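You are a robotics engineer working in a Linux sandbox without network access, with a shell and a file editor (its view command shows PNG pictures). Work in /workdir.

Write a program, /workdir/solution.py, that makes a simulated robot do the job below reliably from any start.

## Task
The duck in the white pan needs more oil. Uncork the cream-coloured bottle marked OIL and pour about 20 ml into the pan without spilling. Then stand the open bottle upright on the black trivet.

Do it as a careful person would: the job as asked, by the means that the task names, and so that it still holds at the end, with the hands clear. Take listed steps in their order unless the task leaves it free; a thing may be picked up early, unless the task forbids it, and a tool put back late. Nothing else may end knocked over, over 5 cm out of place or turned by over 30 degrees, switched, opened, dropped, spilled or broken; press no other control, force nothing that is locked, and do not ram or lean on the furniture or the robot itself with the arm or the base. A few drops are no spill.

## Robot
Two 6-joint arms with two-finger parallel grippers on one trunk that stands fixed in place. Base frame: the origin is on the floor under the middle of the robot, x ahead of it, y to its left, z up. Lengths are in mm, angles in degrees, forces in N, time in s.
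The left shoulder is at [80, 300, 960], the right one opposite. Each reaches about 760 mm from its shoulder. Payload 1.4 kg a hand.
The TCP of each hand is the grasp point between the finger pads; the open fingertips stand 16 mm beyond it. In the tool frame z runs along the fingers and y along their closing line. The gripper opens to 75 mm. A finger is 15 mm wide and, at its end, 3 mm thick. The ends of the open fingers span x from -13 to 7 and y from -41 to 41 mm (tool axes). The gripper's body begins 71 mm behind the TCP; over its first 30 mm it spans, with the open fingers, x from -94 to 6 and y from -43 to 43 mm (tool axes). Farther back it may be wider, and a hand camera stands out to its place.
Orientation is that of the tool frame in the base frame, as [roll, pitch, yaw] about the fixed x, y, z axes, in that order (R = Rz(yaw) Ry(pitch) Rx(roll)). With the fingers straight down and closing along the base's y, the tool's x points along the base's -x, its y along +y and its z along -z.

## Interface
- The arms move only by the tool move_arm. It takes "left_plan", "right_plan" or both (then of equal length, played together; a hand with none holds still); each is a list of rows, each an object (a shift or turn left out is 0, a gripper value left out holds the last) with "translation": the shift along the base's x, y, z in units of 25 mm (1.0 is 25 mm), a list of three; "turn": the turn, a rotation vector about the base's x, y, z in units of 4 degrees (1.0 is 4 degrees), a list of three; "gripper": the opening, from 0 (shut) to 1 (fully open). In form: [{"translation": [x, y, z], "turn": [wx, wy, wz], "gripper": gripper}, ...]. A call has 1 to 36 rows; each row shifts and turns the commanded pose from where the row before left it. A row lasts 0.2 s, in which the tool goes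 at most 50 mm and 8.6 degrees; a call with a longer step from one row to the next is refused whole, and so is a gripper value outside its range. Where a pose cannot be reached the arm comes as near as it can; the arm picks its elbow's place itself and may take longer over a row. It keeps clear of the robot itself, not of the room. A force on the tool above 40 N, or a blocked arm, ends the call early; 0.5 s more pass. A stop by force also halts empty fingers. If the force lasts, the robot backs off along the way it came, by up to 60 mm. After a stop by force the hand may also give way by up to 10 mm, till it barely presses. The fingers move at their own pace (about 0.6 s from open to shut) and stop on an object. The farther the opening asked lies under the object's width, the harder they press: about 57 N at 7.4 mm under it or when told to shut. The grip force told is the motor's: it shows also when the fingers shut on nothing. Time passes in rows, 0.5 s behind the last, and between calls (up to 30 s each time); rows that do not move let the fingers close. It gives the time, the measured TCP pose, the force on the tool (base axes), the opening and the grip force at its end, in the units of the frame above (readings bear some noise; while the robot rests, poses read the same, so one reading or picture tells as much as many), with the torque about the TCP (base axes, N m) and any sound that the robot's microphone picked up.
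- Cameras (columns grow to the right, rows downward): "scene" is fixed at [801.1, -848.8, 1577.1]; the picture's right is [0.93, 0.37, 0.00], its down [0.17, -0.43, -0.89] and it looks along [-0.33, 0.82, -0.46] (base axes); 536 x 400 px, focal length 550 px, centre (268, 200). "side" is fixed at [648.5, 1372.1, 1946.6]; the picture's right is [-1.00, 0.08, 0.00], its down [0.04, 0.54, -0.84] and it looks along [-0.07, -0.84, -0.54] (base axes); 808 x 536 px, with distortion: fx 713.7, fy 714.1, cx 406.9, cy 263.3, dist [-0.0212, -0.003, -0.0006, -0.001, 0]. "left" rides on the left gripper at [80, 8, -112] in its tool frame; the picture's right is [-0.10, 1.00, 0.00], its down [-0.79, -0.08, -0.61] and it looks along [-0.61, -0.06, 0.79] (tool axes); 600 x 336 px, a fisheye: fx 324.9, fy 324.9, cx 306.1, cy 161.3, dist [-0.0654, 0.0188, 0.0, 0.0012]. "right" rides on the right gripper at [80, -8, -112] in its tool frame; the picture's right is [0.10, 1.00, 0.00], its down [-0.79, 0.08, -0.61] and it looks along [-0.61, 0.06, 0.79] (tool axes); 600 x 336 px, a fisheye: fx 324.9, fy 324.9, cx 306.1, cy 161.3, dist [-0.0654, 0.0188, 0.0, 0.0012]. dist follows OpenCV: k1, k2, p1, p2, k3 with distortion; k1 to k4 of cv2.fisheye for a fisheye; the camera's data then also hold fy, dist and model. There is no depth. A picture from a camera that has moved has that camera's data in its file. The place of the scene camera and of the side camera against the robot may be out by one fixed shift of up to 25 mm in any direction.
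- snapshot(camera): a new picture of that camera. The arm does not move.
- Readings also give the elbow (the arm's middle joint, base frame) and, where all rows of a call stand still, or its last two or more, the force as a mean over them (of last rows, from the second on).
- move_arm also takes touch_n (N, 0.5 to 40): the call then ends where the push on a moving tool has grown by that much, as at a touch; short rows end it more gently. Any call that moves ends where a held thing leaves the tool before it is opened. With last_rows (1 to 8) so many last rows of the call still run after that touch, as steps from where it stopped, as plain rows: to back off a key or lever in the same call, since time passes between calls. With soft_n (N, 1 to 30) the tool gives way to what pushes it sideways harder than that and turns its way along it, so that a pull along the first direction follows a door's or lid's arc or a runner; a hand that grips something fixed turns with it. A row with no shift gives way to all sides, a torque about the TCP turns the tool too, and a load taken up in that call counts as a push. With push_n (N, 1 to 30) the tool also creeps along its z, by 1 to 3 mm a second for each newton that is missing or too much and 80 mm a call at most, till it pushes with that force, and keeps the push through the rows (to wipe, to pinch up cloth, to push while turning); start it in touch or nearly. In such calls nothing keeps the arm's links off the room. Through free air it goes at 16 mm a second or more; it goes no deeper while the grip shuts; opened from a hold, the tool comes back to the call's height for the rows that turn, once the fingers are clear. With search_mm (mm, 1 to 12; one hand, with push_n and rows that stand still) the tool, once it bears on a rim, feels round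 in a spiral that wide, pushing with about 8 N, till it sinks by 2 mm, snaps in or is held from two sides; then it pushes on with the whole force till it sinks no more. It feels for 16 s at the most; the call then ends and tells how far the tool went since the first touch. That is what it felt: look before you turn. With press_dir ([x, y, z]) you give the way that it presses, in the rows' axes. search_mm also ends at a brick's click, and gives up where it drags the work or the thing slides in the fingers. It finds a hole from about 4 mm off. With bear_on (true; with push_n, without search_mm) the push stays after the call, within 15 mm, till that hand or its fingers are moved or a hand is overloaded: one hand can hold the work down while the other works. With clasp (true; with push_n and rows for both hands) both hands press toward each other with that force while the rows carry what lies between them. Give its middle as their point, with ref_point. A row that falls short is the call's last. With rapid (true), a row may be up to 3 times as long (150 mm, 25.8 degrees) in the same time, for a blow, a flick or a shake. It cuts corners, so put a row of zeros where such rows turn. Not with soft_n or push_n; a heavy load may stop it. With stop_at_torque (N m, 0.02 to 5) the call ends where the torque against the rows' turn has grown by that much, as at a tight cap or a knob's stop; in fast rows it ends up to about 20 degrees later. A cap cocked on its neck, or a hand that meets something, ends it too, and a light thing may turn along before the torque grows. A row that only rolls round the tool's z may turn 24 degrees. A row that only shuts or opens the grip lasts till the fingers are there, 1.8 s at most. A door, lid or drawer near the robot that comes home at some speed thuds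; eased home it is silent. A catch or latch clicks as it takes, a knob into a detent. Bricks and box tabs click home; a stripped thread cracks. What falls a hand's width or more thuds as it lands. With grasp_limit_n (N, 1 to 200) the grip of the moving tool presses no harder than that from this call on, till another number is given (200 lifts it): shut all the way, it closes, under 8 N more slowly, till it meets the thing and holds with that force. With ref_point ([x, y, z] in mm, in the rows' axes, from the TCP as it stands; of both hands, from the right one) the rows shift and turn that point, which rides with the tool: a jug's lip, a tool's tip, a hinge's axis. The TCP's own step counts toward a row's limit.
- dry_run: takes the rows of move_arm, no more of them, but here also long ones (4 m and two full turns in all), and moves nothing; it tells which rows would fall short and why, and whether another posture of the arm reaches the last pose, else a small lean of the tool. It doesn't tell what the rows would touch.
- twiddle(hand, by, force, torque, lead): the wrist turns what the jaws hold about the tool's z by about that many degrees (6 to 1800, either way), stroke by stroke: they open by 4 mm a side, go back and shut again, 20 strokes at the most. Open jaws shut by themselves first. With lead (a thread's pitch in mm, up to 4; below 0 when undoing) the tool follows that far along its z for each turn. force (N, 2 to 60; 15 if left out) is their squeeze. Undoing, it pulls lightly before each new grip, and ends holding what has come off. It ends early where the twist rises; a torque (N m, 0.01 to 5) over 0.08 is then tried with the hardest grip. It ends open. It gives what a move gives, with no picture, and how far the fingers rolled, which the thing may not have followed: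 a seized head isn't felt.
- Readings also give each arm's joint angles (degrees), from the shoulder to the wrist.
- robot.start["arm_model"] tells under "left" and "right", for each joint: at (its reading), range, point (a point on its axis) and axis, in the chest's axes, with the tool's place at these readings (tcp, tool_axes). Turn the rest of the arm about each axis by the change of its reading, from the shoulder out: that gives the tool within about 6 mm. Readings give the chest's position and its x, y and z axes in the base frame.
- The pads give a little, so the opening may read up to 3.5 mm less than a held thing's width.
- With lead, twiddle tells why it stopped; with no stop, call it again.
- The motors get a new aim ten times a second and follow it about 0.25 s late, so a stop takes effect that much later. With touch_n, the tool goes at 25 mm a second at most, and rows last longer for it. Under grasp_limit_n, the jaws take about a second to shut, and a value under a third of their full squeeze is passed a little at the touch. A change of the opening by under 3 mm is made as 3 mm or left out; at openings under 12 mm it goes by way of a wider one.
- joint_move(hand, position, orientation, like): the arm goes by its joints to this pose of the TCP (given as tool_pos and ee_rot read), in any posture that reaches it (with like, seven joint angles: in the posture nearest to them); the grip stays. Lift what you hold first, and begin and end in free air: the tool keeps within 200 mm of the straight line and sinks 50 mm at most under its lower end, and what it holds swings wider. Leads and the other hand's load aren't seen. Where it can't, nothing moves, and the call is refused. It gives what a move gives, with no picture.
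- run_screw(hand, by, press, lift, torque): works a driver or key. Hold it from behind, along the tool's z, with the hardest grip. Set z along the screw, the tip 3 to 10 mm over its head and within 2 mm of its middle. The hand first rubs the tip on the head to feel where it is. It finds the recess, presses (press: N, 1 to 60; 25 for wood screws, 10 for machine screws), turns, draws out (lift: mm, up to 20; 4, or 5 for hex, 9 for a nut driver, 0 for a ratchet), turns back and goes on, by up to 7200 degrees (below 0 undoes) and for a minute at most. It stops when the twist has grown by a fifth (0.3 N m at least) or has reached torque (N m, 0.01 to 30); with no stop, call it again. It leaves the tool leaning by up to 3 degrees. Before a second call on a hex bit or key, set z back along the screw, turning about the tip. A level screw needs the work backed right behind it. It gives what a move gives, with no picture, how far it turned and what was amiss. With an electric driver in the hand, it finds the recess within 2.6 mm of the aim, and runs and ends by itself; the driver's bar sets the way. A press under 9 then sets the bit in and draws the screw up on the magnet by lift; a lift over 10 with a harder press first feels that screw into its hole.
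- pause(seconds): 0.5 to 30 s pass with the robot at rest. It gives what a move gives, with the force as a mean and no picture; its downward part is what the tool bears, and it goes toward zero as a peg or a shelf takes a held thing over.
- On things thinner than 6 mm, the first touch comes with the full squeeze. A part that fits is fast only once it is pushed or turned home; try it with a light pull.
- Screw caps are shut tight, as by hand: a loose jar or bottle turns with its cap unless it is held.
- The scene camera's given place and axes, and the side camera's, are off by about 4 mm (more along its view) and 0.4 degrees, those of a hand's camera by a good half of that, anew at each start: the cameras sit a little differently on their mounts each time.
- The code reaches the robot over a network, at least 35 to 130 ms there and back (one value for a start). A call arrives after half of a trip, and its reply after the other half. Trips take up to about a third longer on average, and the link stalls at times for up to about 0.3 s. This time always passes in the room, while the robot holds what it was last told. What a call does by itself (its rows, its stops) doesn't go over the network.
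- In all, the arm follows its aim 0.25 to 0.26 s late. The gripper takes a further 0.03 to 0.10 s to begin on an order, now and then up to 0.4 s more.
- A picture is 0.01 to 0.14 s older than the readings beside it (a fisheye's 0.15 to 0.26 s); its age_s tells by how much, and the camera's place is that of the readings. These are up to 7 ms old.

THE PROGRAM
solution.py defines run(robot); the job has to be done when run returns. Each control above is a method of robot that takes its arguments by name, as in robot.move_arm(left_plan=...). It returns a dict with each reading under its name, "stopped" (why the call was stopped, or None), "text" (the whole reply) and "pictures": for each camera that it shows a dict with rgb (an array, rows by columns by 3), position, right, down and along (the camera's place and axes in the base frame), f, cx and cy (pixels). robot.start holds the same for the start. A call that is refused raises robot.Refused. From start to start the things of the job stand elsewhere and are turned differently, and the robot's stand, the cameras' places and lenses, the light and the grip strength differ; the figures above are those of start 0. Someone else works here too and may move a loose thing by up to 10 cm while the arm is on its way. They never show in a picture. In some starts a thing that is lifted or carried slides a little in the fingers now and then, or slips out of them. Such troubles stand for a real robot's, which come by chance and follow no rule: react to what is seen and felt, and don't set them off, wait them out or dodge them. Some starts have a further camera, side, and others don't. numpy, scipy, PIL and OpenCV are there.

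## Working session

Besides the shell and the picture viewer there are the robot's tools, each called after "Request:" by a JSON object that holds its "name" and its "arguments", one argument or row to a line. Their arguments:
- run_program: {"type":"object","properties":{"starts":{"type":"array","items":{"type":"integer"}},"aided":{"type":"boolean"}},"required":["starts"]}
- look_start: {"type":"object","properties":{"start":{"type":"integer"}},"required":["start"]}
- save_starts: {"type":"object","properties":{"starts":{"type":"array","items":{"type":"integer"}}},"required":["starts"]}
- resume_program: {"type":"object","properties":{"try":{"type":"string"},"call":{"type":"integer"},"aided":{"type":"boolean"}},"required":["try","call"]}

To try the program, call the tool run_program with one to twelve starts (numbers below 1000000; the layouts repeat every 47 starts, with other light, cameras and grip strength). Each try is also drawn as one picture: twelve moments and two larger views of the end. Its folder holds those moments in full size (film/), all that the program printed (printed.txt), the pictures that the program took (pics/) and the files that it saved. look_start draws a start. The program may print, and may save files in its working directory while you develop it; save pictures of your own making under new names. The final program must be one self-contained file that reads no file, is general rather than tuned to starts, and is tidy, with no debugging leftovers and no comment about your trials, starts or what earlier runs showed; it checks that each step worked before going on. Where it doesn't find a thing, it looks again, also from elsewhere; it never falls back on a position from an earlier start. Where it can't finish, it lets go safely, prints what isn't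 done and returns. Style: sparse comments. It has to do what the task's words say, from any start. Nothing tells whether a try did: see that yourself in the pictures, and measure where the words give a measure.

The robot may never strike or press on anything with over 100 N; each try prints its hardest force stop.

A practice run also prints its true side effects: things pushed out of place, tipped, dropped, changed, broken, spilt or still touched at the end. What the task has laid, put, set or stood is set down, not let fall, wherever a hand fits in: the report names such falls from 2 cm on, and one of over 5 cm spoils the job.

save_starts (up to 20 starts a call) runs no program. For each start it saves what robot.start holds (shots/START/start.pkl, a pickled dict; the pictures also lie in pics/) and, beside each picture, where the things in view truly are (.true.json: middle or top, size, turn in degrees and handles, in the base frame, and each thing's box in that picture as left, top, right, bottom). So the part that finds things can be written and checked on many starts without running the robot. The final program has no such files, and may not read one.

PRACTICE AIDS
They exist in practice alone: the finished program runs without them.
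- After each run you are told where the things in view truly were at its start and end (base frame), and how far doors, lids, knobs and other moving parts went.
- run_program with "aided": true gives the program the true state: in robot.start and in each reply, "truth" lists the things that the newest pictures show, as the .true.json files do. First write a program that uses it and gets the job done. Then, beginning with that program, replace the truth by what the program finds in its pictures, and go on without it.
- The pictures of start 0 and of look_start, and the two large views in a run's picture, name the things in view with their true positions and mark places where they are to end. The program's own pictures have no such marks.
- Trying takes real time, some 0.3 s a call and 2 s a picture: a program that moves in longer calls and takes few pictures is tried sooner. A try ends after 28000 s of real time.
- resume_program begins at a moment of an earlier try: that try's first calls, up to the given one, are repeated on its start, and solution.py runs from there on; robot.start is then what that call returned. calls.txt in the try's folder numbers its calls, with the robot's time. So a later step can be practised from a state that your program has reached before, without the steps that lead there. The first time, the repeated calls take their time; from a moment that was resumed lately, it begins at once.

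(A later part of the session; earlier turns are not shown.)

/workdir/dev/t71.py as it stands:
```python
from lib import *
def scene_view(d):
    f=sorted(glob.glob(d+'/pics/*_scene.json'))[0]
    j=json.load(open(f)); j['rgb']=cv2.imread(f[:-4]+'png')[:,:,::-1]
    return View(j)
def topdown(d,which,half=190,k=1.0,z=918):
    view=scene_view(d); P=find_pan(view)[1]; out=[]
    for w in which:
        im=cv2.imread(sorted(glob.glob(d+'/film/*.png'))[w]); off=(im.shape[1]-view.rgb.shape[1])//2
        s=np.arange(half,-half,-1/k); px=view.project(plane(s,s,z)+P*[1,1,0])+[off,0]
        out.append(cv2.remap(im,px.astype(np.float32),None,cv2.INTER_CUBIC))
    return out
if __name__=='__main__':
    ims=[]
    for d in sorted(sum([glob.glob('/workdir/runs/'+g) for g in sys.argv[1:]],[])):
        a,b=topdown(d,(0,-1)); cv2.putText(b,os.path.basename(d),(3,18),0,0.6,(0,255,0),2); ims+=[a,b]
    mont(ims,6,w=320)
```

View /workdir/dev/v.png

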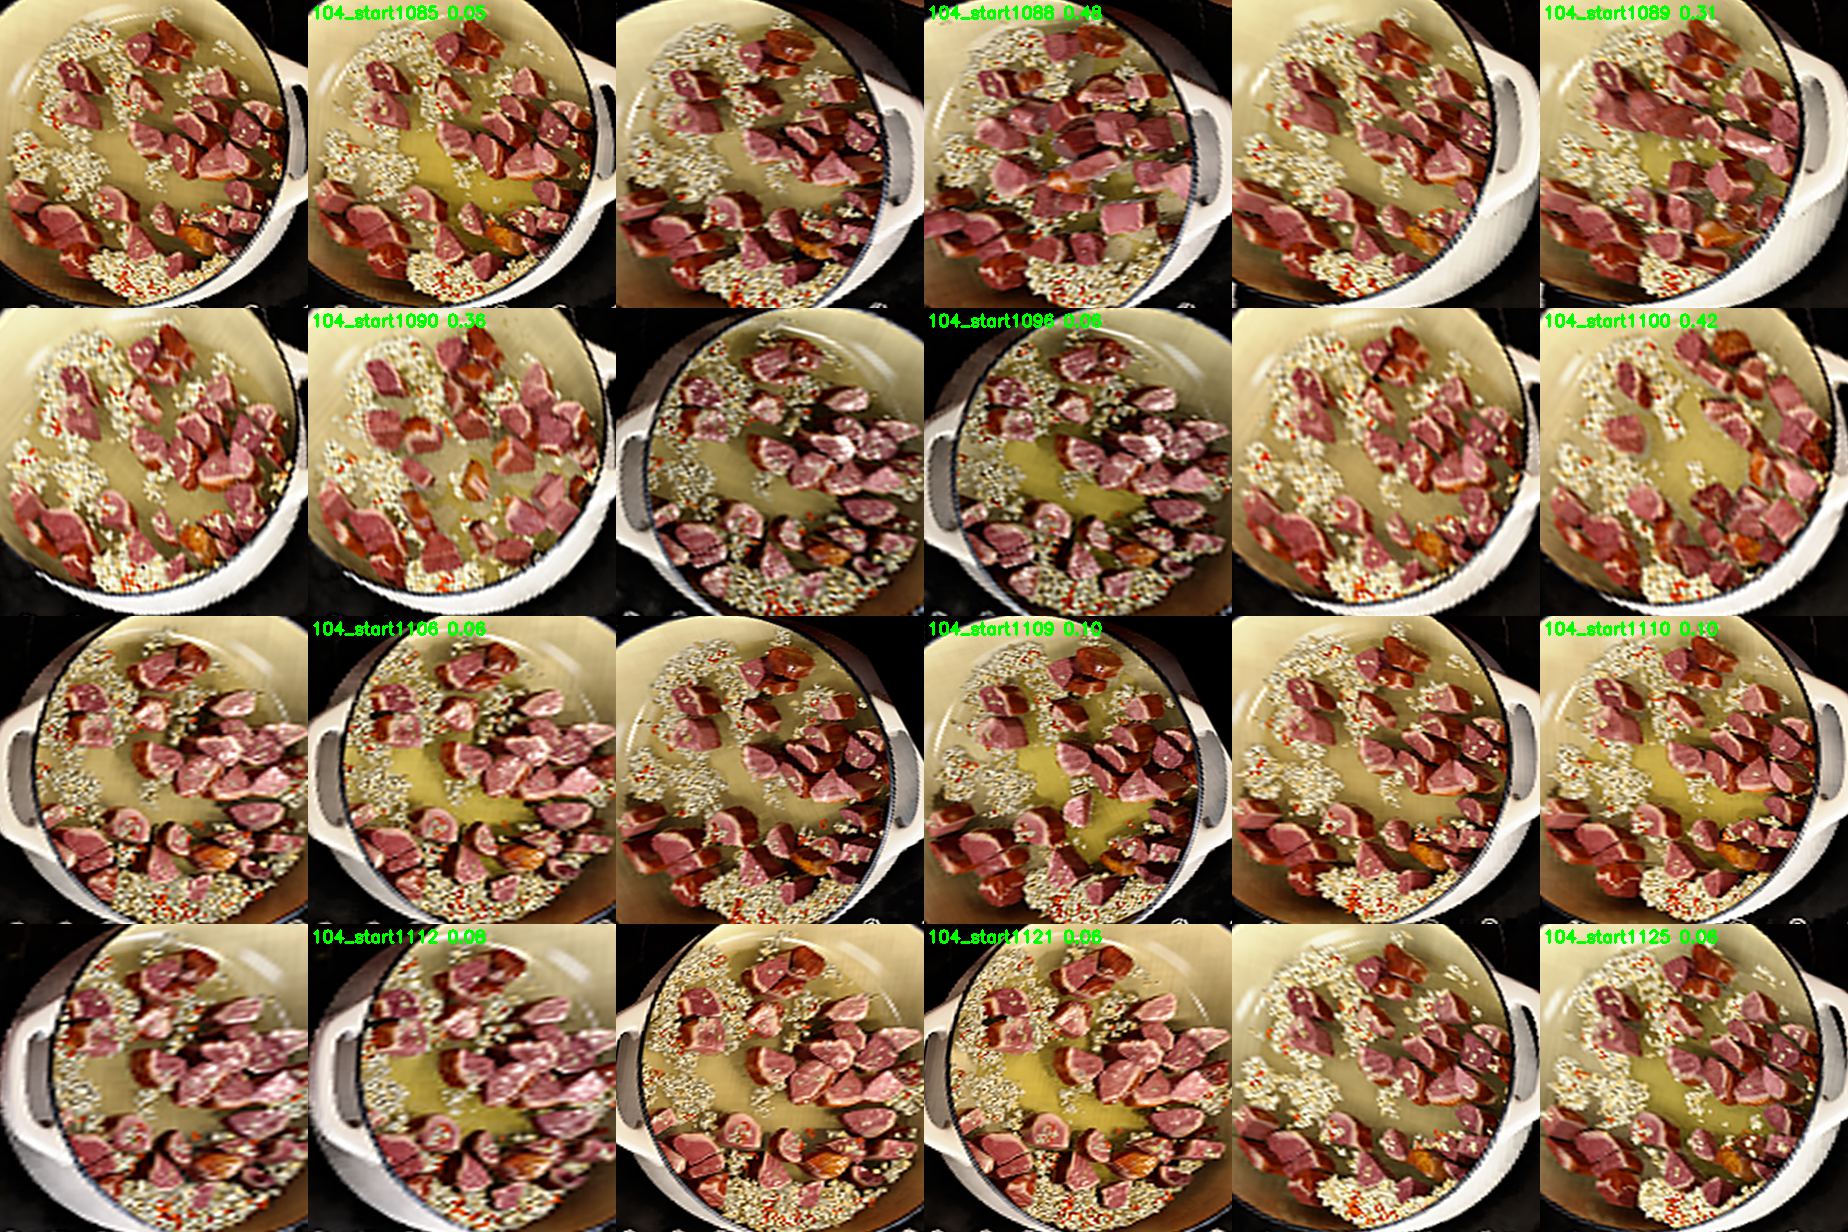

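```bash
cd /workdir; ls runs/104_start1096 runs/104_start1096/film; tail -40 runs/104_start1096/printed.txt; cat dev/t76.py; cat dev/t88.py
```

```text
runs/104_start1096:
calls.txt
film
film.png
pics
printed.txt
rec.pkl
solution.py

runs/104_start1096/film:
00_0s.png
01_19s.png
02_55s.png
03_80s.png
04_103s.png
05_122s.png
06_166s.png
07_203s.png
08_210s.png
09_214s.png
10_221s.png
11_224s.png
from lib import *
from t71 import scene_view
from multiprocessing import Pool
def pink(im):
    b,g,r=[cv2.GaussianBlur(im[...,i].astype(np.float32),(0,0),0.7) for i in range(3)]
    return (r>1.3*g)&(r>1.2*b)&(r>60)
def one(d):
    src=open(d+'/solution.py').read()
    if 'def dump' in src or 'Job.pour=' in src or 'def dose' not in src or not glob.glob(d+'/pics/*_scene.json'): return None
    view=scene_view(d); P=find_pan(view)[1]; F=sorted(glob.glob(d+'/film/*.png'))
    a,b=cv2.imread(F[0]),cv2.imread(F[-1]); off=(a.shape[1]-view.rgb.shape[1])//2
    old=pink(a)
    for f in F[1:4]: old|=pink(cv2.imread(f))
    new=(pink(b)&~(cv2.dilate(old.astype(np.uint8),np.ones((5,5)))>0)).astype(np.uint8)
    ring=np.array([P+152*level(t) for t in range(0,360,10)]); m=np.zeros_like(new)
    cv2.fillPoly(m,[(view.project(ring)+[off,0]).astype(np.int32)],1); new[m>0]=0
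    n,l,st,c=cv2.connectedComponentsWithStats(new); out=[]
    for i in range(1,n):
        if st[i,4]>=8:
            x,y=c[i].astype(int); im=cv2.copyMakeBorder(b,40,40,40,40,0)[y:y+80,x:x+80]; im=cv2.resize(im,(160,160),interpolation=cv2.INTER_CUBIC)
            cv2.putText(im,os.path.basename(d).replace('start','s'),(2,12),0,0.45,(0,255,0),1); out.append(im)
    return out
if __name__=='__main__':
    D=sorted(sum([glob.glob('/workdir/runs/'+g) for g in sys.argv[1:]],[]))
    with Pool(2) as p: R=p.map(one,D)
    print('pours',sum(r is not None for r in R),'blobs',sum(len(r) for r in R if r))
    ims=[i for r in R if r for i in r[:2]]
    if ims: mont(ims,12,w=160)
from lib import *
from t71 import topdown
def changed(d):
    a,b=[cv2.GaussianBlur(x.astype(np.float32),(0,0),2) for x in topdown(d,(0,-1),half=110)]
    f=lambda x:(np.log(x[...,2]+10)-np.log(x[...,1]+10)); return np.mean(np.abs(f(a)-f(b)-np.median(f(a)-f(b)))>0.15)
if __name__=='__main__':
    ims=[]
    for d in sorted(sum([glob.glob('/workdir/runs/'+g) for g in sys.argv[1:]],[])):
        a,b=topdown(d,(0,-1),half=140,k=1.1); cv2.putText(b,os.path.basename(d)+' %.2f'%changed(d),(3,18),0,0.55,(0,255,0),2); ims+=[a,b]
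    mont(ims,6,w=308)
```

View /workdir/runs/104_start1096/film.png

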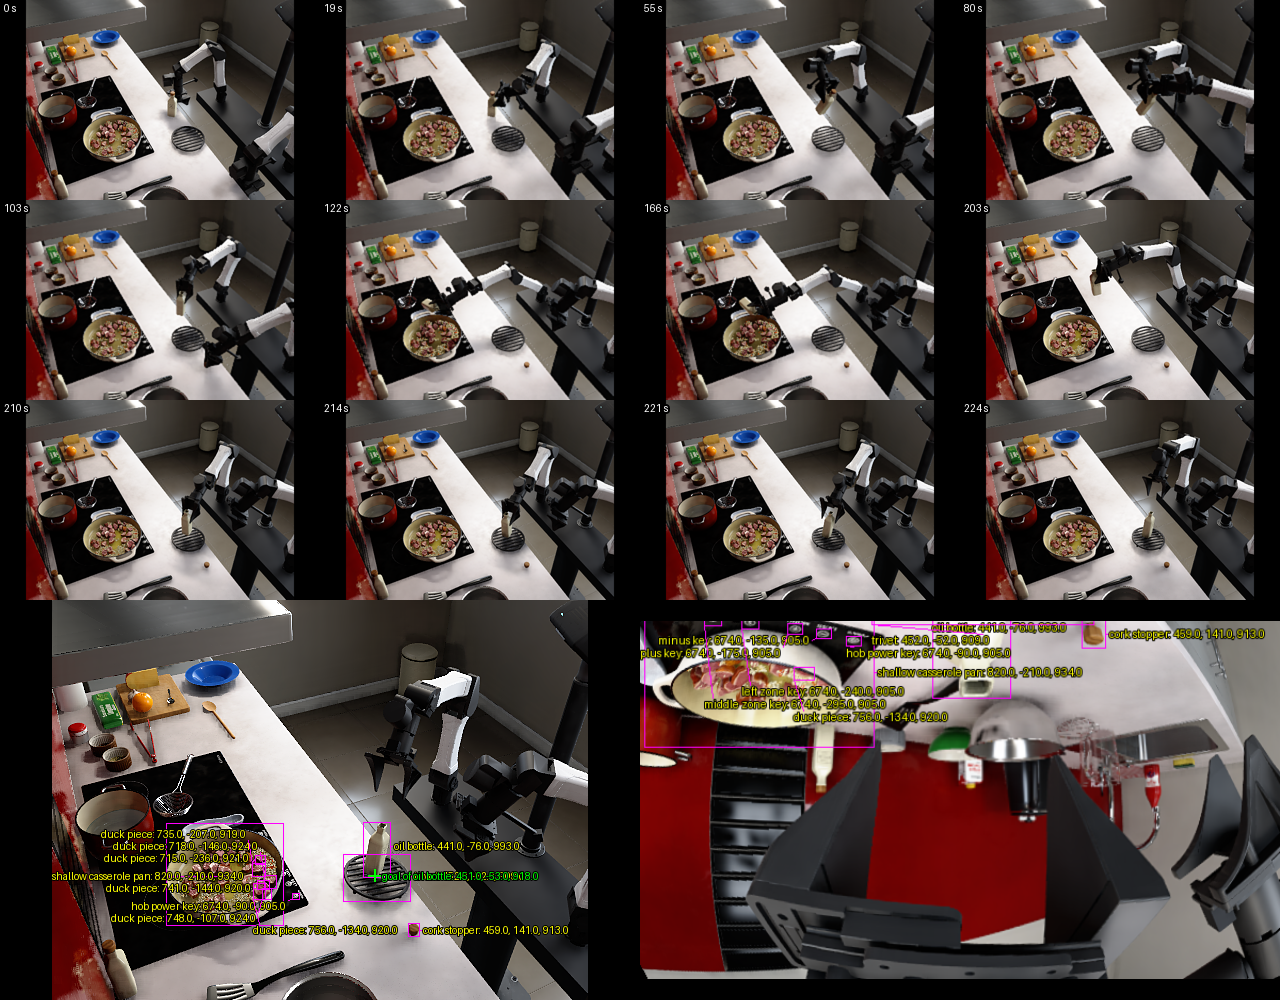

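```bash
cd /workdir; cat parts/4_job.py
```

```text
# ---------------------------------------------------------------- the job

class Job:
    """The right hand holds the bottle; the left draws the cork and lends its camera."""

    def __init__(self, robot):
        self.arms = Arms(robot)
        self.cameras = [name for name in robot.start["pictures"] if name not in self.arms.chain]
        self.trivet = self.pan = None
        self.rim = None  # the middle of the pan's rim in the right arm's readings
        self.held = None  # the bottle's pose in the right hand
        self.cork = None  # the corked bottle's pose in the left hand
        self.stance = None  # the bottle's pose as the right arm read it while it stood on the counter
        self.skew = 0.0  # how much farther the right hand is rolled than it reads
        self.open = self.poured = False

    def vantage(self, hand, place, back, height=1110):
        """A pose from which the hand's camera looks down on a place."""
        chain = self.arms.chain[hand]
        outward = 1 if hand == "right" else -1
        headings = bearing(place - chain.shoulder) + outward * np.array([0, 15, 30, 45])
        poses = [(place * [1, 1, 0] - back * level(heading) + height * UP, hand_axes(heading, pitch))
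                 for pitch in (58, 54, 50, 44) for heading in headings]
        return next((pose for pose in poses if chain.margin(pose) > 9), poses[-4])

    def survey(self):
        """Note where the fixed cameras see the trivet and the pan; gives the places where they see the bottle."""
        views = [self.arms.look(name) for name in self.cameras]
        trivets = [place for score, place in map(find_trivet, views) if score > 0.6]
        pans = [place for score, place in map(find_pan, views) if score > 0.7]
        self.trivet = np.mean(trivets, 0) if trivets else self.trivet
        self.pan = np.mean(pans, 0) if pans else self.pan
        return [pose[0] for score, pose in sorted(map(search_bottle, views), key=lambda found: -found[0]) if score > 0.3]

    def home_in(self, hand, bottle, aim, measure, tolerance):
        """Move to aim(bottle) and look, till the hand is where it should be; gives the bottle as last seen."""
        for attempt in range(4):
            self.arms.go(0.6, True, **{hand: aim(bottle)})
            score, bottle = measure(self.arms.look(hand), bottle)
            if score < 0.4:
                break
            if np.linalg.norm(aim(bottle)[0] - self.arms.pose(hand)[0]) < tolerance + 1.5 * attempt:
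                return bottle
        return None

    # ------------------------------------------------------------ taking and setting down the bottle

    def find_bottle(self):
        arms = self.arms
        elsewhere = [(np.array([470, y, 0]), 1160) for y in (-150, 50, -350)]
        for place, height in [(place, 1110) for place in self.survey()] + elsewhere:
            for _ in range(3):
                arms.swing(right=self.vantage("right", place, 150, height))
                score, bottle = search_bottle(arms.look("right"))
                if score < 0.33:
                    break
                if apart(bottle[0], place) < 50 and height == 1110:
                    return bottle
                place, height = bottle[0], 1110
        raise Trouble("the bottle was not found")

    def take_bottle(self):
        for _ in range(5):
            place, axes = self.find_bottle()
            yaw = bearing(axes[:, 0])
            bottle = place, rotation(yaw * UP)
            if self.grasp(bottle, max(yaw + np.arange(0, 360, 90), key=lambda heading: self.ease(bottle, heading))):
                return
        raise Trouble("the bottle could not be taken")

    def ease(self, bottle, heading):
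        chain = self.arms.chain["right"]
        if level(heading) @ unit(bottle[0] - chain.shoulder) < 0.3:
            return -100
        over_trivet = self.trivet is not None and apart(bottle[0] - 130 * level(heading), self.trivet) < TRIVET_RADIUS + 35
        return chain.margin(*(approach(bottle, heading, stage) for stage in (OVER, BEFORE, NEAR, GRIP))) - 20 * over_trivet

    def sight(self, view, guess):
        return measure_open(view, guess) if self.open else measure_corked(view, guess, 50, (0, 90), 4)

    def grasp(self, bottle, heading):
        arms = self.arms
        arms.go(right=approach(bottle, heading, OVER))
        if self.sight(arms.look("right"), bottle)[0] < 0.4:
            return False
        seen = self.home_in("right", bottle, lambda seen: approach(seen, heading, BEFORE), self.sight, 15)
        if seen is None:
            arms.go(0.6, right=approach(bottle, heading, OVER))
            return False
        arms.go(0.6, True, right=approach(seen, heading, NEAR))
        return self.pick_up(seen, heading)

    def pick_up(self, bottle, heading):
        """With the open hand at the standing bottle: grip and lift it, or else withdraw."""
        arms = self.arms
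        seen = self.home_in("right", bottle, lambda seen: approach(seen, heading, GRIP),
                            lambda view, guess: measure_close(view, BOTTLE, guess), 4)
        if seen and 39 < arms.grip("right", 0) < 52:
            self.held = inverse(hold(*GRIP, 90 * (arms.gap("right") > 45.7)))
            self.check_hold()
            self.stance = self.bottle()
            self.skew = np.degrees((UP - self.stance[1][:, 2]) @ arms.pose("right")[1][:, 1])
            with suppress(Stopped):
                arms.play({"right": arms.strain("right", UP)}, [0, BOTTLE_WEIGHT])
                arms.shift(0.5, right=(90 * UP, np.zeros(3)))
                if self.holding():
                    return True
            self.lower_bottle()
            self.held = None
        arms.grip("right", 75)
        self.withdraw(seen or bottle, heading)
        return False

    def withdraw(self, bottle, heading):
        for stage in (NEAR, BEFORE, OVER):
            place, axes = approach(bottle, heading, stage)
            self.arms.go(0.6, right=(np.r_[place[:2], max(place[2], self.arms.pose("right")[0][2])], axes))

    def holding(self, width=37):
        """Whether the right hand has the bottle by its body, or by any part over the given width."""
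        return self.held is not None and self.arms.gap("right") > width

    def check_hold(self):
        """See how the bottle sits in the hand."""
        if not self.holding(15):
            raise Trouble("the bottle has slipped out of the hand")
        if not self.holding():
            self.held = compose(self.held, ((inverse(self.held)[0][2] - NECK_HEIGHT) * UP, np.eye(3)))
        score, held = measure_held(self.arms.look("right"), self.held)
        if score > 0.35:
            self.held = held

    def held_well(self, slide):
        """Whether it has slid no more than this, and the oil will miss the lower finger and be seen."""
        self.check_hold()
        x, _, z = self.held[0] + LIP_HEIGHT * self.held[1][:, 2]
        return inverse(self.held)[0][2] < GRIP[1] + slide and 0.93 * z - x > 40 and 80 - x < 1.51 * (z + 112)

    def secure(self, slide=10):
        """Take the bottle, or grip it anew if it sits badly."""
        if not self.holding(15):
            self.arms.grip("right", 75)
            self.take_bottle()
        elif not self.held_well(slide):
            self.regrip()

    def regrip(self):
        bottle, heading = self.stand_on_counter()
        if not self.pick_up(bottle, heading):
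            self.take_again(bottle, heading)

    def take_again(self, bottle, heading):
        if not any(self.grasp(bottle, heading) for _ in range(4)):
            raise Trouble("the bottle could not be gripped anew")

    def bottle(self):
        return compose(self.arms.pose("right"), self.held)

    def upright(self, heading):
        """The axes that the right arm reads for the truly upright bottle, with the hand at this heading."""
        return rotation((heading - bearing(self.stance[1] @ self.held[1][2])) * UP) @ self.stance[1]

    def over(self, foot, height):
        """The hand's pose with the bottle upright, this high over a place."""
        heading, sag = bearing(foot - self.arms.chain["right"].shoulder), self.stance[0][2] - COUNTER_Z
        return compose((foot + (sag + height) * UP, self.upright(heading)), inverse(self.held))

    def lower_bottle(self):
        if self.holding(15):
            with suppress(Stopped):
                self.arms.lower("right", 130)

    def release_bottle(self):
        """Let go of the bottle that stands; gives its pose and the hand's heading."""
        arms = self.arms
        arms.play({"right": arms.strain("right", -UP)}, [0, 0.4 * BOTTLE_WEIGHT])
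        heading = bearing(arms.pose("right")[1][:, 2])
        bottle, self.held = (self.bottle()[0], self.upright(heading)), None
        arms.grip("right", 75)
        return bottle, heading

    def stand_on_counter(self):
        foot = np.r_[self.stance[0][:2], COUNTER_Z]
        if self.trivet is not None:
            foot[1] = min(foot[1], self.trivet[1] - 2 * TRIVET_RADIUS)
        self.arms.go(0.8, right=self.over(foot, 110))
        with suppress(Stopped):
            self.arms.go(0.6, True, right=self.over(foot, 25))
        self.lower_bottle()
        return self.release_bottle()

    # ------------------------------------------------------------ the cork

    def uncork(self):
        arms = self.arms
        low = {hand: arms.pose(hand) for hand in arms.chain if arms.pose(hand)[0][2] < 1000}
        if low:
            arms.go(**{hand: (place * [1, 1, 0] + 1030 * UP, axes) for hand, (place, axes) in low.items()})
        station = np.array([400.0, -90, 1178]), rotation(29 * level(235))  # where both arms pull with little friction
        for deeper in (0, 2, 0, 4, -2, 2):
            self.secure()
            with suppress(Stopped):
                arms.go(1, True, right=compose(station, hold(GRIP[0], GRIP[1] - CORK_HEIGHT, GRIP[2], 94)))
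            if not self.holding():
                continue
            self.open = self.pinch(deeper) and self.pull()
            if self.open:
                return self.put_cork_down()
            self.release_cork()
        raise Trouble("the cork could not be drawn")

    def pinch(self, deeper):
        """Take hold of the cork, with the left hand squarely opposite the right."""
        arms, bottle = self.arms, self.bottle()
        opposite = bearing(self.held[1][2]) + 180

        def aim(back):
            grip = hold(PINCH[0] - deeper + back, PINCH[1] + back / 8 - deeper / 2, PINCH[2], opposite)
            return lambda bottle: compose(bottle, grip)

        arms.swing(left=aim(150)(bottle))
        bottle = self.home_in("left", bottle, aim(80), lambda view, guess: measure_corked(view, guess, 60), 12)
        bottle = bottle and self.home_in("left", bottle, aim(25), lambda view, guess: measure_close(view, CORKED, guess), 5)
        if not bottle:
            return False
        target = aim(0)(bottle)
        for tolerance in (3, 4, 5):
            arms.go(0.5, True, left=target)
            if np.linalg.norm(arms.pose("left")[0] - target[0]) < tolerance:
                self.cork = compose(inverse(arms.pose("left")), bottle)
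                return 20 < arms.grip("left", 0) < 30
        return False

    def pull(self):
        """Tug the hands apart, harder each time, in such a way that the soft wrists stay as they are."""
        arms, slack, taut = self.arms, 4, False
        axis = compose(arms.pose("left"), self.cork)[1][:, 2]
        start = {hand: arms.pose(hand)[0] for hand in arms.chain}
        strains = {"left": arms.strain("left", axis), "right": arms.strain("right", -self.bottle()[1][:, 2])}
        # Both hands also rise with the pull, so that the bottle's recoil stays clear of the counter.
        paths = {hand: lambda n, strain=strain: (strain(n)[0] + n * UP, strain(n)[1]) for hand, strain in strains.items()}
        for force in range(10, 47, 2):
            rise = np.linspace(slack, force, np.clip(force // 4, 5, 7))
            try:
                if not taut:
                    arms.play(paths, [0, slack / 2, slack])
                arms.play(paths, np.r_[rise, force, rise[::-1]], rapid=force > 34)
                taut = True
            except Stopped:
                taut = False
            left, right = (arms.pose(hand)[0] - start[hand] for hand in ("left", "right"))
            gripping = arms.gap("left") > 18 and self.holding()
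            if "pop" in arms.reading["text"] or gripping and (left - right) @ axis > 30:
                return True
            if not gripping:
                break
            if not taut:
                arms.shift(0.5, **dict.fromkeys(start, (-(left + right) / 2, np.zeros(3))))
        if taut:
            arms.play(paths, [slack, slack / 2, 0])
        return False

    def release_cork(self):
        self.cork = None
        self.arms.grip("left", 75)
        self.arms.shift(0.6, left=(40 * UP - 80 * self.arms.pose("left")[1][:, 2], np.zeros(3)))

    def put_cork_down(self):
        """Stand the cork on a bare spot of the counter, left of the trivet."""
        arms = self.arms
        if self.holding():
            arms.go(0.7, right=(np.array([430.0, -190, 1085]), hand_axes(40, GRIP[2])))
        with suppress(Stopped):
            anchor = self.stance[0] * [1, 1, 0] + [0, 200, TRIVET_Z] if self.trivet is None else self.trivet
            arms.swing(left=self.vantage("left", anchor + [20, 170, 0], 180))
            view = arms.look("left")
            score, seen = find_trivet(view, self.trivet)
            if score > 0.6:
                anchor = self.trivet = seen
            spots = [anchor + [x, y, COUNTER_Z - TRIVET_Z] for y in (200, 240, 280) for x in (10, 40, 70)]
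            spot = min(spots, key=lambda spot: max(clutter(view, spot), 0.03))
            spot[2] = max(COUNTER_Z, spot[2])
            axes = hand_axes(bearing(spot - arms.chain["left"].shoulder), PINCH[2] + 2)
            arms.go(left=(spot + 120 * UP, axes))
            arms.go(0.5, True, left=(spot + 68 * UP, axes))
            if arms.gap("left") > 18:
                arms.lower("left", 110)
        if arms.gap("left") < 18:
            print("The cork has slipped out of the hand.")
        self.cork = None
        arms.grip("left", 60)
        arms.shift(0.5, left=(80 * UP - 30 * arms.pose("left")[1][:, 2], np.zeros(3)))
        arms.grip("left", 75)

    # ------------------------------------------------------------ pouring

    def find_pan(self):
        """Look for the pan with the fixed cameras and, while its place is unknown, with the left hand's."""
        arms = self.arms
        pans = [place for score, place in (find_pan(arms.look(name)) for name in self.cameras) if score > 0.45]
        if pans and (self.pan is None or min(apart(place, self.pan) for place in pans) > 30):
            self.pan = np.mean(pans, 0)
        for y in (-100, -300, 100):
            if self.pan is None:
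                arms.swing(left=self.vantage("left", np.array([800, y, 0]), 580, 1180))
                score, place = find_pan(arms.look("left"))
                self.pan = np.r_[place[:2], PAN_RIM_Z] if score > 0.55 else None
        if self.pan is None:
            raise Trouble("the pan was not found")
        self.rim = self.pan + (self.stance[0][2] - COUNTER_Z) * UP

    def over_pan(self, tilt, spot):
        """The hand's pose with the tilted bottle at a spot's height over the rim and its lip, once level, over that spot."""
        spot, tipped = self.rim + spot, np.radians(min(tilt, FIRST_TILT))
        z = spot[2] + 25 * np.sin(tipped) + self.held[0][0] * np.cos(tipped)
        shoulder = self.arms.chain["right"].shoulder * [1, 1, 0]
        heading, pitch = bearing(spot - shoulder), GRIP[2] - 4
        reach = min(apart(spot, shoulder), STEADY_REACH - max(z - 1050, 0))
        lip = hand_axes(heading - 8, pitch, -90) @ (self.held[0] + LIP_HEIGHT * self.held[1][:, 2])
        return shoulder + reach * level(heading) - lip * [1, 1, 0] + z * UP, hand_axes(heading - 8, pitch, self.skew - tilt)

    def tilt(self):
        return lean(self.bottle()[1][:, 2]) + self.skew

    def roll(self, angle):
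        arms = self.arms
        place, axes = arms.pose("right")
        try:
            arms.play({"right": lambda s: (np.zeros(3), rotation(-s * axes[:, 2]))}, [0, angle, angle])
        except Stopped:  # the hand sags after a stop
            arms.go(0.5, right=(place, axes @ rotation(-angle * UP)))
            arms.wait(1)

    def watch(self, before=None):
        """How much stirs under the lip, whether the pan has got more oil since a picture before, and the last picture."""
        views = []
        for _ in range(5):
            views.append(self.arms.look("right"))
            time.sleep(0.05)
        wetter = before is not None and yellowing(before, views[-1], self.rim) > 0.06
        return np.median(flicker(views, self.bottle())), wetter, views[-1]

    def pour(self):
        self.find_trivet()
        for slide in (10, 14, 14, 18, 18, 18):
            with suppress(Stopped):
                self.secure(slide)
                self.tip_over_pan(slide)
                if not self.poured:
                    self.regrip()
            if self.poured:
                return
        raise Trouble("the bottle could not be held steady over the pan")

    def tip_over_pan(self, slide):
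        arms = self.arms
        self.find_pan()
        arms.go(0.8, right=self.over_pan(0, NEAR_SIDE + 10 * UP))
        if not self.held_well(slide):
            return
        self.find_pan()
        arms.go(0.6, right=self.over_pan(0, NEAR_SIDE))
        spot = NEAR_SIDE
        try:
            arms.follow({"right": lambda s: self.over_pan(FIRST_TILT * s, NEAR_SIDE)}, 0.6, 2)
            if not self.held_well(slide):
                return
            score, rim = measure_rim(arms.look("right"), self.rim)
            self.rim = rim if score > 0.35 else self.rim
            spot = WIDE_SPOT if apart(self.rim + WIDE_SPOT, arms.chain["right"].shoulder) < STEADY_REACH - 8 else NEAR_SPOT
            for above in (15, 6, 0):  # coming from above, the joints' friction helps to carry the arm
                place, axes = self.over_pan(FIRST_TILT, spot + above * UP)
                shift, turn = difference(arms.pose("right"), (place, axes))
                arms.shift(0.4, 1, right=(shift - np.clip(shift[2], 0, 8) * UP, turn))
            if self.held_well(slide):
                self.dose()
        finally:
            top, up_first = self.tilt(), np.array([3, 3, 0.8])
            arms.follow({"right": lambda s: self.over_pan(top * (1 - s), spot + (ASIDE - spot) * s ** up_first)}, 1, 0)

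    def dose(self):
        """Tip the bottle little by little till oil shows, then to the angle beyond the first drops that lets out the dose."""
        arms, first = self.arms, None
        stir, _, view = self.watch()
        stirs = [stir]
        while self.tilt() < 105:
            self.roll(0.5)
            stir, wetter, view = self.watch(view)
            stream, dripped = np.clip(3 * np.median(stirs), 10, 14), first is not None
            stirs.append(stir)
            if not (wetter or stir > stream):
                first = None
            elif not dripped:
                first = self.tilt()
            if wetter or dripped and stir > stream:
                full = first + DOSE_TILT
                self.roll(full - self.tilt())
                end = arms.reading["t"] + DOSE_TIME
                if full - self.tilt() > 0.7:
                    self.roll(full - self.tilt())
                stir, wetter, view = self.watch(view)
                if wetter or stir > stream:
                    self.poured = True
                    arms.wait(0.5)
                    return time.sleep(max(0, end - arms.reading["t"]))
                first = None
        raise Trouble("no oil came")

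    # ------------------------------------------------------------ the trivet

    def find_trivet(self):
        """Look at the trivet with the left hand's camera, going elsewhere if it is not in view."""
        arms = self.arms
        known = [] if self.trivet is None else [self.trivet]
        for place in known + [np.array([450, y, TRIVET_Z]) for y in (150, 0, 300, -150)]:
            for _ in range(2):
                pose = self.vantage("left", place + [0, 50, 0], 180)
                if np.linalg.norm(arms.pose("left")[0] - pose[0]) > 40:
                    arms.swing(left=pose)
                score, seen = find_trivet(arms.look("left"), place)
                if score < 0.6:
                    break
                if apart(seen, place) < 60:
                    self.trivet = seen
                    return
                place = seen
        raise Trouble("the trivet was not found")

    def miss(self, bottle, camera="left", standing=True):
        """The level way from the bottle's foot to the trivet's middle, and whether the camera sees the bottle."""
        view = self.arms.look(camera)
        found, trivet = find_trivet(view, self.trivet)
        score, seen = measure_open(view, bottle)
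        foot = (seen if score > 0.3 else bottle)[0]
        if standing and score > 0.3:  # the trivet's plane tells the distance better than the bottle's size
            foot = view.eye + (foot - view.eye) * (trivet - view.eye)[2] / (foot - view.eye)[2]
        return (trivet - foot) * [1, 1, 0] if found > 0.5 else None, score > 0.3

    def land(self):
        """Bring the bottle down on the trivet; gives whether it may be let go."""
        arms = self.arms
        outward = (self.trivet - arms.chain["right"].shoulder) * [1, 1, 0]
        short = unit(outward) * np.clip(np.linalg.norm(outward) - 660, 0, 40)  # the arm's reach ends there
        foot = np.r_[self.trivet[:2], TRIVET_Z] - short
        arms.go(right=self.over(foot, 100))
        self.check_hold()
        for attempt in range(4):
            with suppress(Trouble):
                arms.go(0.6, True, right=self.over(foot, 25))
            if not self.holding():
                self.lower_bottle()
                return True
            miss, _ = self.miss(self.bottle(), standing=False)
            if miss is None or np.linalg.norm(miss) > 80:
                break
            if np.linalg.norm(miss - short) < 30 + 10 * attempt:
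                self.lower_bottle()
                miss, _ = self.miss(self.bottle())
                if miss is None or np.linalg.norm(miss) < 50 or not self.holding():
                    return True
                arms.go(0.6, right=self.over(foot, 45))
            foot = foot + miss - short
        arms.go(0.6, right=self.over(foot, 100))
        arms.go(right=self.over(foot - [0, 220, 0], 100))
        return False

    def stand_on_trivet(self):
        for _ in range(4):
            self.check_hold()
            self.find_trivet()
            try:
                if not self.land():
                    continue
            except Stopped:
                continue
            bottle, heading = self.release_bottle()
            self.withdraw(bottle, heading)
            sights = [self.miss(bottle, camera) for camera in self.arms.chain]
            misses = [np.linalg.norm(miss) for miss, seen in sights if miss is not None and seen]
            if not misses:
                raise Trouble("the bottle is not seen standing on the trivet")
            if min(misses) < TRIVET_RADIUS - 30:
                return
            self.take_again(bottle, heading)
        raise Trouble("the bottle could not be brought onto the trivet")

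    def let_go(self):
        """Set down whatever the hands still hold."""
        if self.cork is not None:
            (self.put_cork_down if self.open else self.release_cork)()
        if self.holding(15):
            self.check_hold()
            self.withdraw(*self.stand_on_counter())


def run(robot):
    job = Job(robot)
    steps = [("uncork the bottle", job.uncork), ("pour the oil", job.pour),
             ("stand the bottle on the trivet", job.stand_on_trivet)]
    try:
        while steps:
            steps[0][1]()
            steps.pop(0)
    except (Trouble, robot.Refused) as trouble:
        print("Not done: %s (%s)." % (", ".join(name for name, _ in steps), trouble))
        try:
            job.let_go()
        except (Trouble, robot.Refused) as trouble:
            print("The hands could not be emptied (%s)." % trouble)
```

```bash
cd /workdir/dev; python t76.py '104*'; cd ..; cat parts/1_geo.py | head -80; wc -l parts/*
```

```text
pours 12 blobs 13
"""Uncork the oil bottle, pour about 20 ml into the pan, stand the bottle on the trivet.

Lengths are in mm and angles in degrees, in the base frame. A pose is (position, rotation matrix).
"""
import time
from contextlib import suppress
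from functools import cached_property
from itertools import product

import cv2
import numpy as np
from scipy.ndimage import gaussian_filter, maximum_filter, minimum_filter
from scipy.spatial.transform import Rotation

UP = np.array([0.0, 0.0, 1.0])
COUNTER_Z = 900.0
TRIVET_Z, TRIVET_RADIUS = 918.0, 90.0
PAN_RIM_Z, PAN_RADIUS, PAN_DEPTH = 963.0, 150.0, 54.0
NECK_HEIGHT, LIP_HEIGHT, CORK_HEIGHT = 136.0, 152.0, 161.0  # over the bottle's foot
BOTTLE_WEIGHT = 3.0  # N
# Grips on the standing bottle: (TCP short of its axis, TCP over its foot, pitch of the fingers).
GRIP = 6.0, 87.0, 14.0  # as low as leaves the lip in view of the hand's camera
PINCH = 1.5, 167.5, 42.0  # on the cork, with the fingertips just over the lip
OVER, BEFORE, NEAR = (90, 205, 40), (62, 155, 31), (30, 114, 20)  # the way to GRIP
# From the middle of the pan's rim: where the hand's camera has the rim in view, where the hand is out of the
# way of what spatters, and two spots where the oil falls beside the duck.
NEAR_SIDE, ASIDE, WIDE_SPOT, NEAR_SPOT = np.array([[-70.0, -55, 50], [-200, -60, 120], [-23, 5, 40], [-37, -47, 40]])
STEADY_REACH = 728.0  # of the lip from the shoulder; a stretched arm is unsteady
FIRST_TILT = 76.0  # no oil comes yet
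DOSE_TILT, DOSE_TIME = 4.65, 2.0  # 20 ml run out at this tilt beyond the first drops in this many seconds


class Trouble(Exception):
    """A step of the job did not work."""


class Stopped(Trouble):
    """A move ended early."""


# ---------------------------------------------------------------- geometry

def unit(v):
    return v / (np.linalg.norm(v, axis=-1, keepdims=True) + 1e-12)


def rotation(vector):
    return Rotation.from_rotvec(vector, degrees=True).as_matrix()


def rotvec(matrix):
    return Rotation.from_matrix(matrix).as_rotvec(degrees=True)


def level(heading):
    return np.array([np.cos(np.radians(heading)), np.sin(np.radians(heading)), 0.0])


def bearing(v):
    return np.degrees(np.arctan2(v[1], v[0]))


def lean(axis):
    return np.degrees(np.arccos(np.clip(axis[2], -1, 1)))


def hand_axes(heading, pitch, roll=0.0):
    """Tool axes with the fingers pointing along heading and pitch degrees below level."""
    z = level(heading) * np.cos(np.radians(pitch)) - UP * np.sin(np.radians(pitch))
    y = level(heading + 90)
    return np.column_stack([np.cross(y, z), y, z]) @ rotation(roll * UP)


def hold(back, height, pitch, heading=0.0):
    """The hand's pose in the frame of a standing thing."""
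    return height * UP - back * level(heading), hand_axes(heading, pitch)


def compose(outer, inner):
    return outer[0] + outer[1] @ inner[0], outer[1] @ inner[1]
  155 parts/1_geo.py
  384 parts/2_vision.py
   98 parts/3_motion.py
  509 parts/4_job.py
 1146 total
```

View /workdir/dev/v.png

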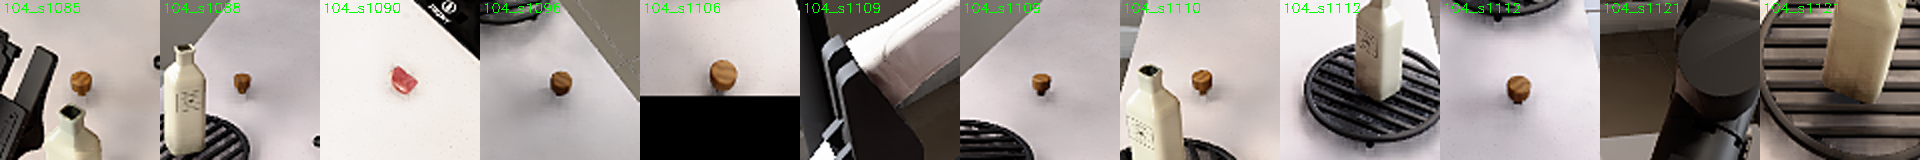

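```bash
cd /workdir; cat dev/t93.py; cat dev/hazard.py; cat dev/trace.py; grep -n "def measure_rim" -A42 parts/2_vision.py; sed -n 1,60p dev/lib.py
```

```text
from lib import *
from t88 import changed
def rows(globs):
  for d in sorted(sum([glob.glob('/workdir/runs/'+g) for g in globs],[])):
    if os.path.exists(d+'/rec.pkl'):
        R=pickle.load(open(d+'/rec.pkl','rb'))
        if not R['marks']: continue
        m=R['marks'][0]; tr=[T for t,T in R['right'] if t<=m['t']+0.01][-1]; bottle,rim,gap=m['bottle'],m['rim'],m['gap']
    elif os.path.exists(d+'/data.pkl'):
        D=pickle.load(open(d+'/data.pkl','rb')); V=[v for v in D.values() if 'bottle' in v and 'rim' in v]
        if not V or not V[-1]['truth']: continue
        v=V[-1]; tr,bottle,rim,gap=v['truth'],v['bottle'],v['rim'],v['gap']
    else: continue
    b=thing(tr,'oil bottle'); pan=thing(tr,'shallow casserole pan')
    ax=bottle[1][:,2]; t=np.radians(b['tilt']); ax=unit(ax*[1,1,0])*np.sin(t)+UP*np.cos(t)
    P=np.array(pan['centre'])*[1,1,0]+963*UP
    lip=np.array(b['centre'])+76*ax-P; read=bottle[0]+152*bottle[1][:,2]
    yield d,P,lip,read-rim,rim-P,gap,b['tilt']-lean(bottle[1][:,2])
if __name__=='__main__':
    for d,P,lip,rel,off,gap,skew in rows(sys.argv[1:]):
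        print('%-14s'%os.path.basename(d)[:].replace('start',''),P[:2].astype(int),'true',lip.round().astype(int),'believed',rel.round().astype(int),'err',(lip-rel).round().astype(int),'rimoff',off.round().astype(int),'%.0f %.0f'%(gap,skew),'%.2f'%changed(d))


# ---- development only: watch the pan after the pour
import pickle
REC={'scene':[],'right':[],'marks':[]}
class Watcher:
    def __init__(s,r): s.r=r; s.start=r.start; s.Refused=r.Refused; s.on=False; s.t=0
    def shot(s):
        x=s.r.snapshot(camera='scene'); p=x['pictures']['scene']
        REC['scene'].append((s.t,dict(p,rgb=cv2.imencode('.png',np.asarray(p['rgb'])[:,:,2::-1])[1]),[t for t in x.get('truth') or [] if 'duck' in t['name']]))
    def __getattr__(s,k):
        def f(**kw):
            x=getattr(s.r,k)(**kw); s.t=x.get('t',s.t)
            if k=='snapshot' and x.get('truth') and kw['camera']=='right': REC['right'].append((s.t,[t for t in x['truth'] if t['name'] in('oil bottle','shallow casserole pan','duck piece')]))
            if s.on and k!='snapshot': s.shot()
            return x
        return f
_dose=Job.dose
def dose(self):
    self.arms.robot.shot()
    _dose(self); w=self.arms.robot; w.on=True
    REC['marks'].append(dict(t=w.t,bottle=self.bottle(),rim=self.rim,gap=self.arms.gap('right'),tilt=self.tilt()))
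Job.dose=dose
_run=run
def run(robot):
    w=Watcher(robot)
    try:
        _run(w); REC['end']=w.t
    finally: pickle.dump(REC,open('rec.pkl','wb'))


# ---- development only
import pickle, functools
np.set_printoptions(precision=1,suppress=True,linewidth=220)
CMD={}; DATA={}; STATE={'t':0,'truth':[]}
def LOG(*a):
    with open('log.txt','a') as f: print('%6.1f'%STATE['t'],*a,file=f)
def thing(T,name):
    L=[t for t in T or [] if t['name']==name and 'centre' in t]
    return L[0] if L else None
def brief(x):
    if isinstance(x,View): return 'view%d'%x.n
    if isinstance(x,tuple) and len(x)==2 and getattr(x[1],'shape',0)==(3,3): return '<%s z%s h%.0f>'%(x[0],(x[1][:,2]*57.3)[:2],bearing(x[1][:,0]))
    if isinstance(x,(tuple,list)): return '('+' '.join(brief(y) for y in x[:4])+')'
    if isinstance(x,(float,np.floating)): return '%.3f'%x
    if callable(x): return ''
    return str(x) if np.size(x)<7 else '..'
class Spy:
    def __init__(s,r): s.r=r; s.start=r.start; s.Refused=r.Refused; CMD.update({h:np.array(r.start[h+'_tool_pos']) for h in ('left','right')})
    def __getattr__(s,k):
        def f(**kw):
            x=getattr(s.r,k)(**kw); STATE['t']=x.get('t',STATE['t']); STATE['last']=x
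            if x.get('truth'): STATE['truth']=x['truth']
            if k=='move_arm':
                for h in ('left','right'):
                    if x['stopped']: CMD[h]=None
                    if CMD.get(h) is not None: CMD[h]=CMD[h]+25*np.sum([r.get('translation',[0,0,0]) for r in kw.get(h+'_plan',[{}])],0)
            if k!='snapshot':
                extra=[l for l in x['text'].split('\n') if l and not l.startswith(('t:','left_','right_','chest','left joints','right joints','stops so far'))]
                if extra or x['stopped']: LOG('   !',x['stopped'],extra)
            return x
        return f
_look=Arms.look
def look(self,camera):
    v=_look(self,camera); v.n=len(DATA); x=STATE['last']
    DATA[v.n]=dict(pic=x['pictures'][camera],hand=v.hand,gap=v.gap,truth=x.get('truth'),camera=camera,t=STATE['t'],calls=[])
    return v
Arms.look=look
def wrap_vision(name):
    f=globals()[name]
    def g(view,*a,**k):
        r=f(view,*a,**k); DATA[view.n]['calls'].append((name,[x for x in a if not isinstance(x,list) or len(x)>2],r))
        tr=thing(DATA[view.n]['truth'],{'find_trivet':'trivet','find_pan':'shallow casserole pan'}.get(name,'oil bottle'))
        LOG('  see',name,view.n,DATA[view.n]['camera'],brief(r),'' if not tr or name=='clutter' else 'true %s %s %s'%(tr['centre'],tr['yaw'],tr['tilt']))
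        return r
    globals()[name]=g
for n in ('search_bottle','measure_corked','measure_close','measure_open','measure_held','find_trivet','find_pan','clutter','measure_rim'): wrap_vision(n)
_play=Arms.play
def play(self,paths,marks,**k):
    try: _play(self,paths,marks,**k)
    finally:
        for h in paths:
            p,R=self.pose(h); LOG('    ',h,'%d/%.0f'%(len(marks)-1,max(marks)),p,'head %.0f pitch %.1f'%(bearing(R[:,2]),-np.degrees(np.arcsin(R[2,2]))),'gap',self.gap(h),'F',self.reading[h+'_contact_force'],'q',self.joints(h).round(),'' if CMD.get(h) is None else (CMD[h]-p).round())
Arms.play=play
def wrap_job(cls,name):
    f=getattr(cls,name)
    def g(self,*a,**k):
        LOG('>',name,*map(brief,a)); r=f(self,*a,**k); LOG('<',name,brief(r)); return r
    setattr(cls,name,g)
for n,f in list(vars(Job).items()):
    if callable(f) and not isinstance(f,staticmethod) and n not in ('__init__','vantage','ease','bottle','tilt','over','upright','holding','over_pan','watch','roll'): wrap_job(Job,n)
for n in ('grip','lower'): wrap_job(Arms,n)
_flicker=flicker
def flicker(views,bottle):
    r=_flicker(views,bottle); tr=thing(DATA[views[-1].n]['truth'],'oil bottle')
    LOG('  flicker',views[0].n,'t','','tilt %.1f'%lean(bottle[1][:,2]),[int(round(x)) for x in r],'' if not tr else 'true %s %s read %s'%(tr['centre'],tr['tilt'],bottle[0]+76*bottle[1][:,2]))
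    for v in views: DATA[v.n]['pic']=dict(DATA[v.n]['pic'],rgb=cv2.imencode('.png',np.asarray(DATA[v.n]['pic']['rgb'])[:,:,2::-1])[1]); DATA[v.n]['bottle']=bottle; DATA[v.n]['first']=views[0].n
    return r
_yellowing=yellowing
def yellowing(a,b,rim):
    r=_yellowing(a,b,rim); LOG('  yellowing',a.n,b.n,'%.3f'%r); DATA[b.n]['rim']=rim; return r
_run=run
def run(robot):
    try: _run(Spy(robot))
    finally: pickle.dump(DATA,open('data.pkl','wb'))
321:def measure_rim(view, guess):
322-    """The middle of the pan's rim from close by, where its dark edge meets the white outside."""
323-    spokes = np.array([level(angle) for angle in range(0, 360, 3)])
324-    spokes = spokes[spokes @ unit(view.eye - guess) > 0.3]
325-    for step, count, width in ((5, 11, 1.5), (2, 10, 0.6)):
326-        places = guess + step * np.array(list(product(range(-count, count + 1), repeat=3)))
327-        points = places[:, None] + (PAN_RADIUS + 1.5) * spokes
328-        edge, wall = (sample(view.colour[..., 0], view.project(points + out * (spokes - UP))) for out in (-width, width))
329-        seen = view.sees(points)
330-        score = (np.tanh(wall - edge) * seen).sum(-1) / np.maximum(seen.sum(-1), 20)
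331-        weights = np.maximum(score - 0.95 * score.max(), 1e-9)
332-        guess = weights @ places / weights.sum()
333-    return score.max(), guess
334-
335-
336-def clutter(view, spot):
337-    """How much edge the counter shows round a spot."""
338-    steps = np.arange(-50, 51, 2.0)
339-    points = (spot + plane(steps, steps, 0)).reshape(-1, 3)
340-    points = points[view.sees(points)]
341-    if len(points) < 0.4 * len(steps) ** 2:
342-        return np.inf
343-    return np.sqrt(np.percentile(sample(view.tensor, view.project(points))[:, :2].sum(-1), 99))
344-
345-
346-# ---------------------------------------------------------------- the oil
347-
348-def change(first, second):
349-    """How much each pixel's yellowness differs between two pictures, exposure and shake aside."""
350-    dark, bright = sorted((first, second), key=np.mean)
351-    levels = [np.percentile(rgb[::2, ::2], np.linspace(0, 100, 41), axis=(0, 1)) for rgb in (dark, bright)]
352-    dark = np.dstack([np.interp(dark[..., c], levels[0][:, c], levels[1][:, c]) for c in range(3)])
353-    a, b = (gaussian_filter(rgb @ [0.25, 0.25, -1], (0.8, 1.6)) for rgb in (dark, bright))
354-    differs, slope = np.abs(a - b), np.hypot(*np.gradient((a + b) / 2))
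355-    steep = slope > np.percentile(slope, 97)
356-    shake = np.percentile(differs[steep] / slope[steep], 75)
357-    return differs - 2 * shake * maximum_filter(slope, 3)
358-
359-
360-def flicker(views, bottle):
361-    """How much stirs under the tipped bottle's neck from each picture, taken at rest, to the next."""
362-    corners = np.array([bottle[0] + height * bottle[1][:, 2] - drop * UP
363-                        for height, drop in ((122, 5), (160, 5), (164, 45), (122, 45))])
import sys,pickle,glob,time,json,os
sys.path.insert(0,'/workdir/dev')
exec(open('/workdir/parts/1_geo.py').read()); exec(open('/workdir/parts/2_vision.py').read())
from mont import mont
np.set_printoptions(precision=1,suppress=True,linewidth=200)
def thing(T,name):
    L=[t for t in T or [] if t['name']==name and 'centre' in t]
    return L[0] if L else None
def draw(view,shapes,pose,label='',size=300,col=(0,255,0),flip=True,tall=2):
    px=outline(shapes,pose,view)[1] if pose else []
    if len(px)==0: px=view.middle[None]
    c=(px.min(0)+px.max(0))/2; h=max(np.ptp(px,axis=0).max()*0.6,20); k=size*tall/(2*h)
    M=np.array([[k,0,size/2-k*c[0]],[0,k,size*tall/2-k*c[1]]])
    im=cv2.warpAffine(view.rgb[:,:,::-1].astype(np.uint8),M,(size,int(tall*size)),flags=cv2.INTER_CUBIC)
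    for p in px@M[:,:2].T+M[:,2]: cv2.circle(im,tuple(int(round(x)) for x in p),1,col,-1)
    if flip and view.hand is not None: im=im[::-1,::-1].copy()
    for i,l in enumerate(label.split('\n')): cv2.putText(im,l,(3,16+18*i),0,0.5,(255,0,255),2)
    return im
def load(d):
    D=pickle.load(open(d+'/data.pkl','rb'))
    for v in D.values():
        if np.ndim(v['pic']['rgb'])<3: v['pic']['rgb']=cv2.imdecode(v['pic']['rgb'],1)[:,:,::-1]
    for k,v in D.items(): v['view']=View(v['pic'],v['hand'],v['gap'])
    return D
def calls(pattern,name):
    for d in sorted(glob.glob('/workdir/runs/'+pattern)):
        if not os.path.exists(d+'/data.pkl'): continue
        for k,v in load(d).items():
            for c in v.get('calls',[]):
                if c[0]==name: yield os.path.basename(d).replace('start','s')+':%s'%k,v,c[1],c[2]
```

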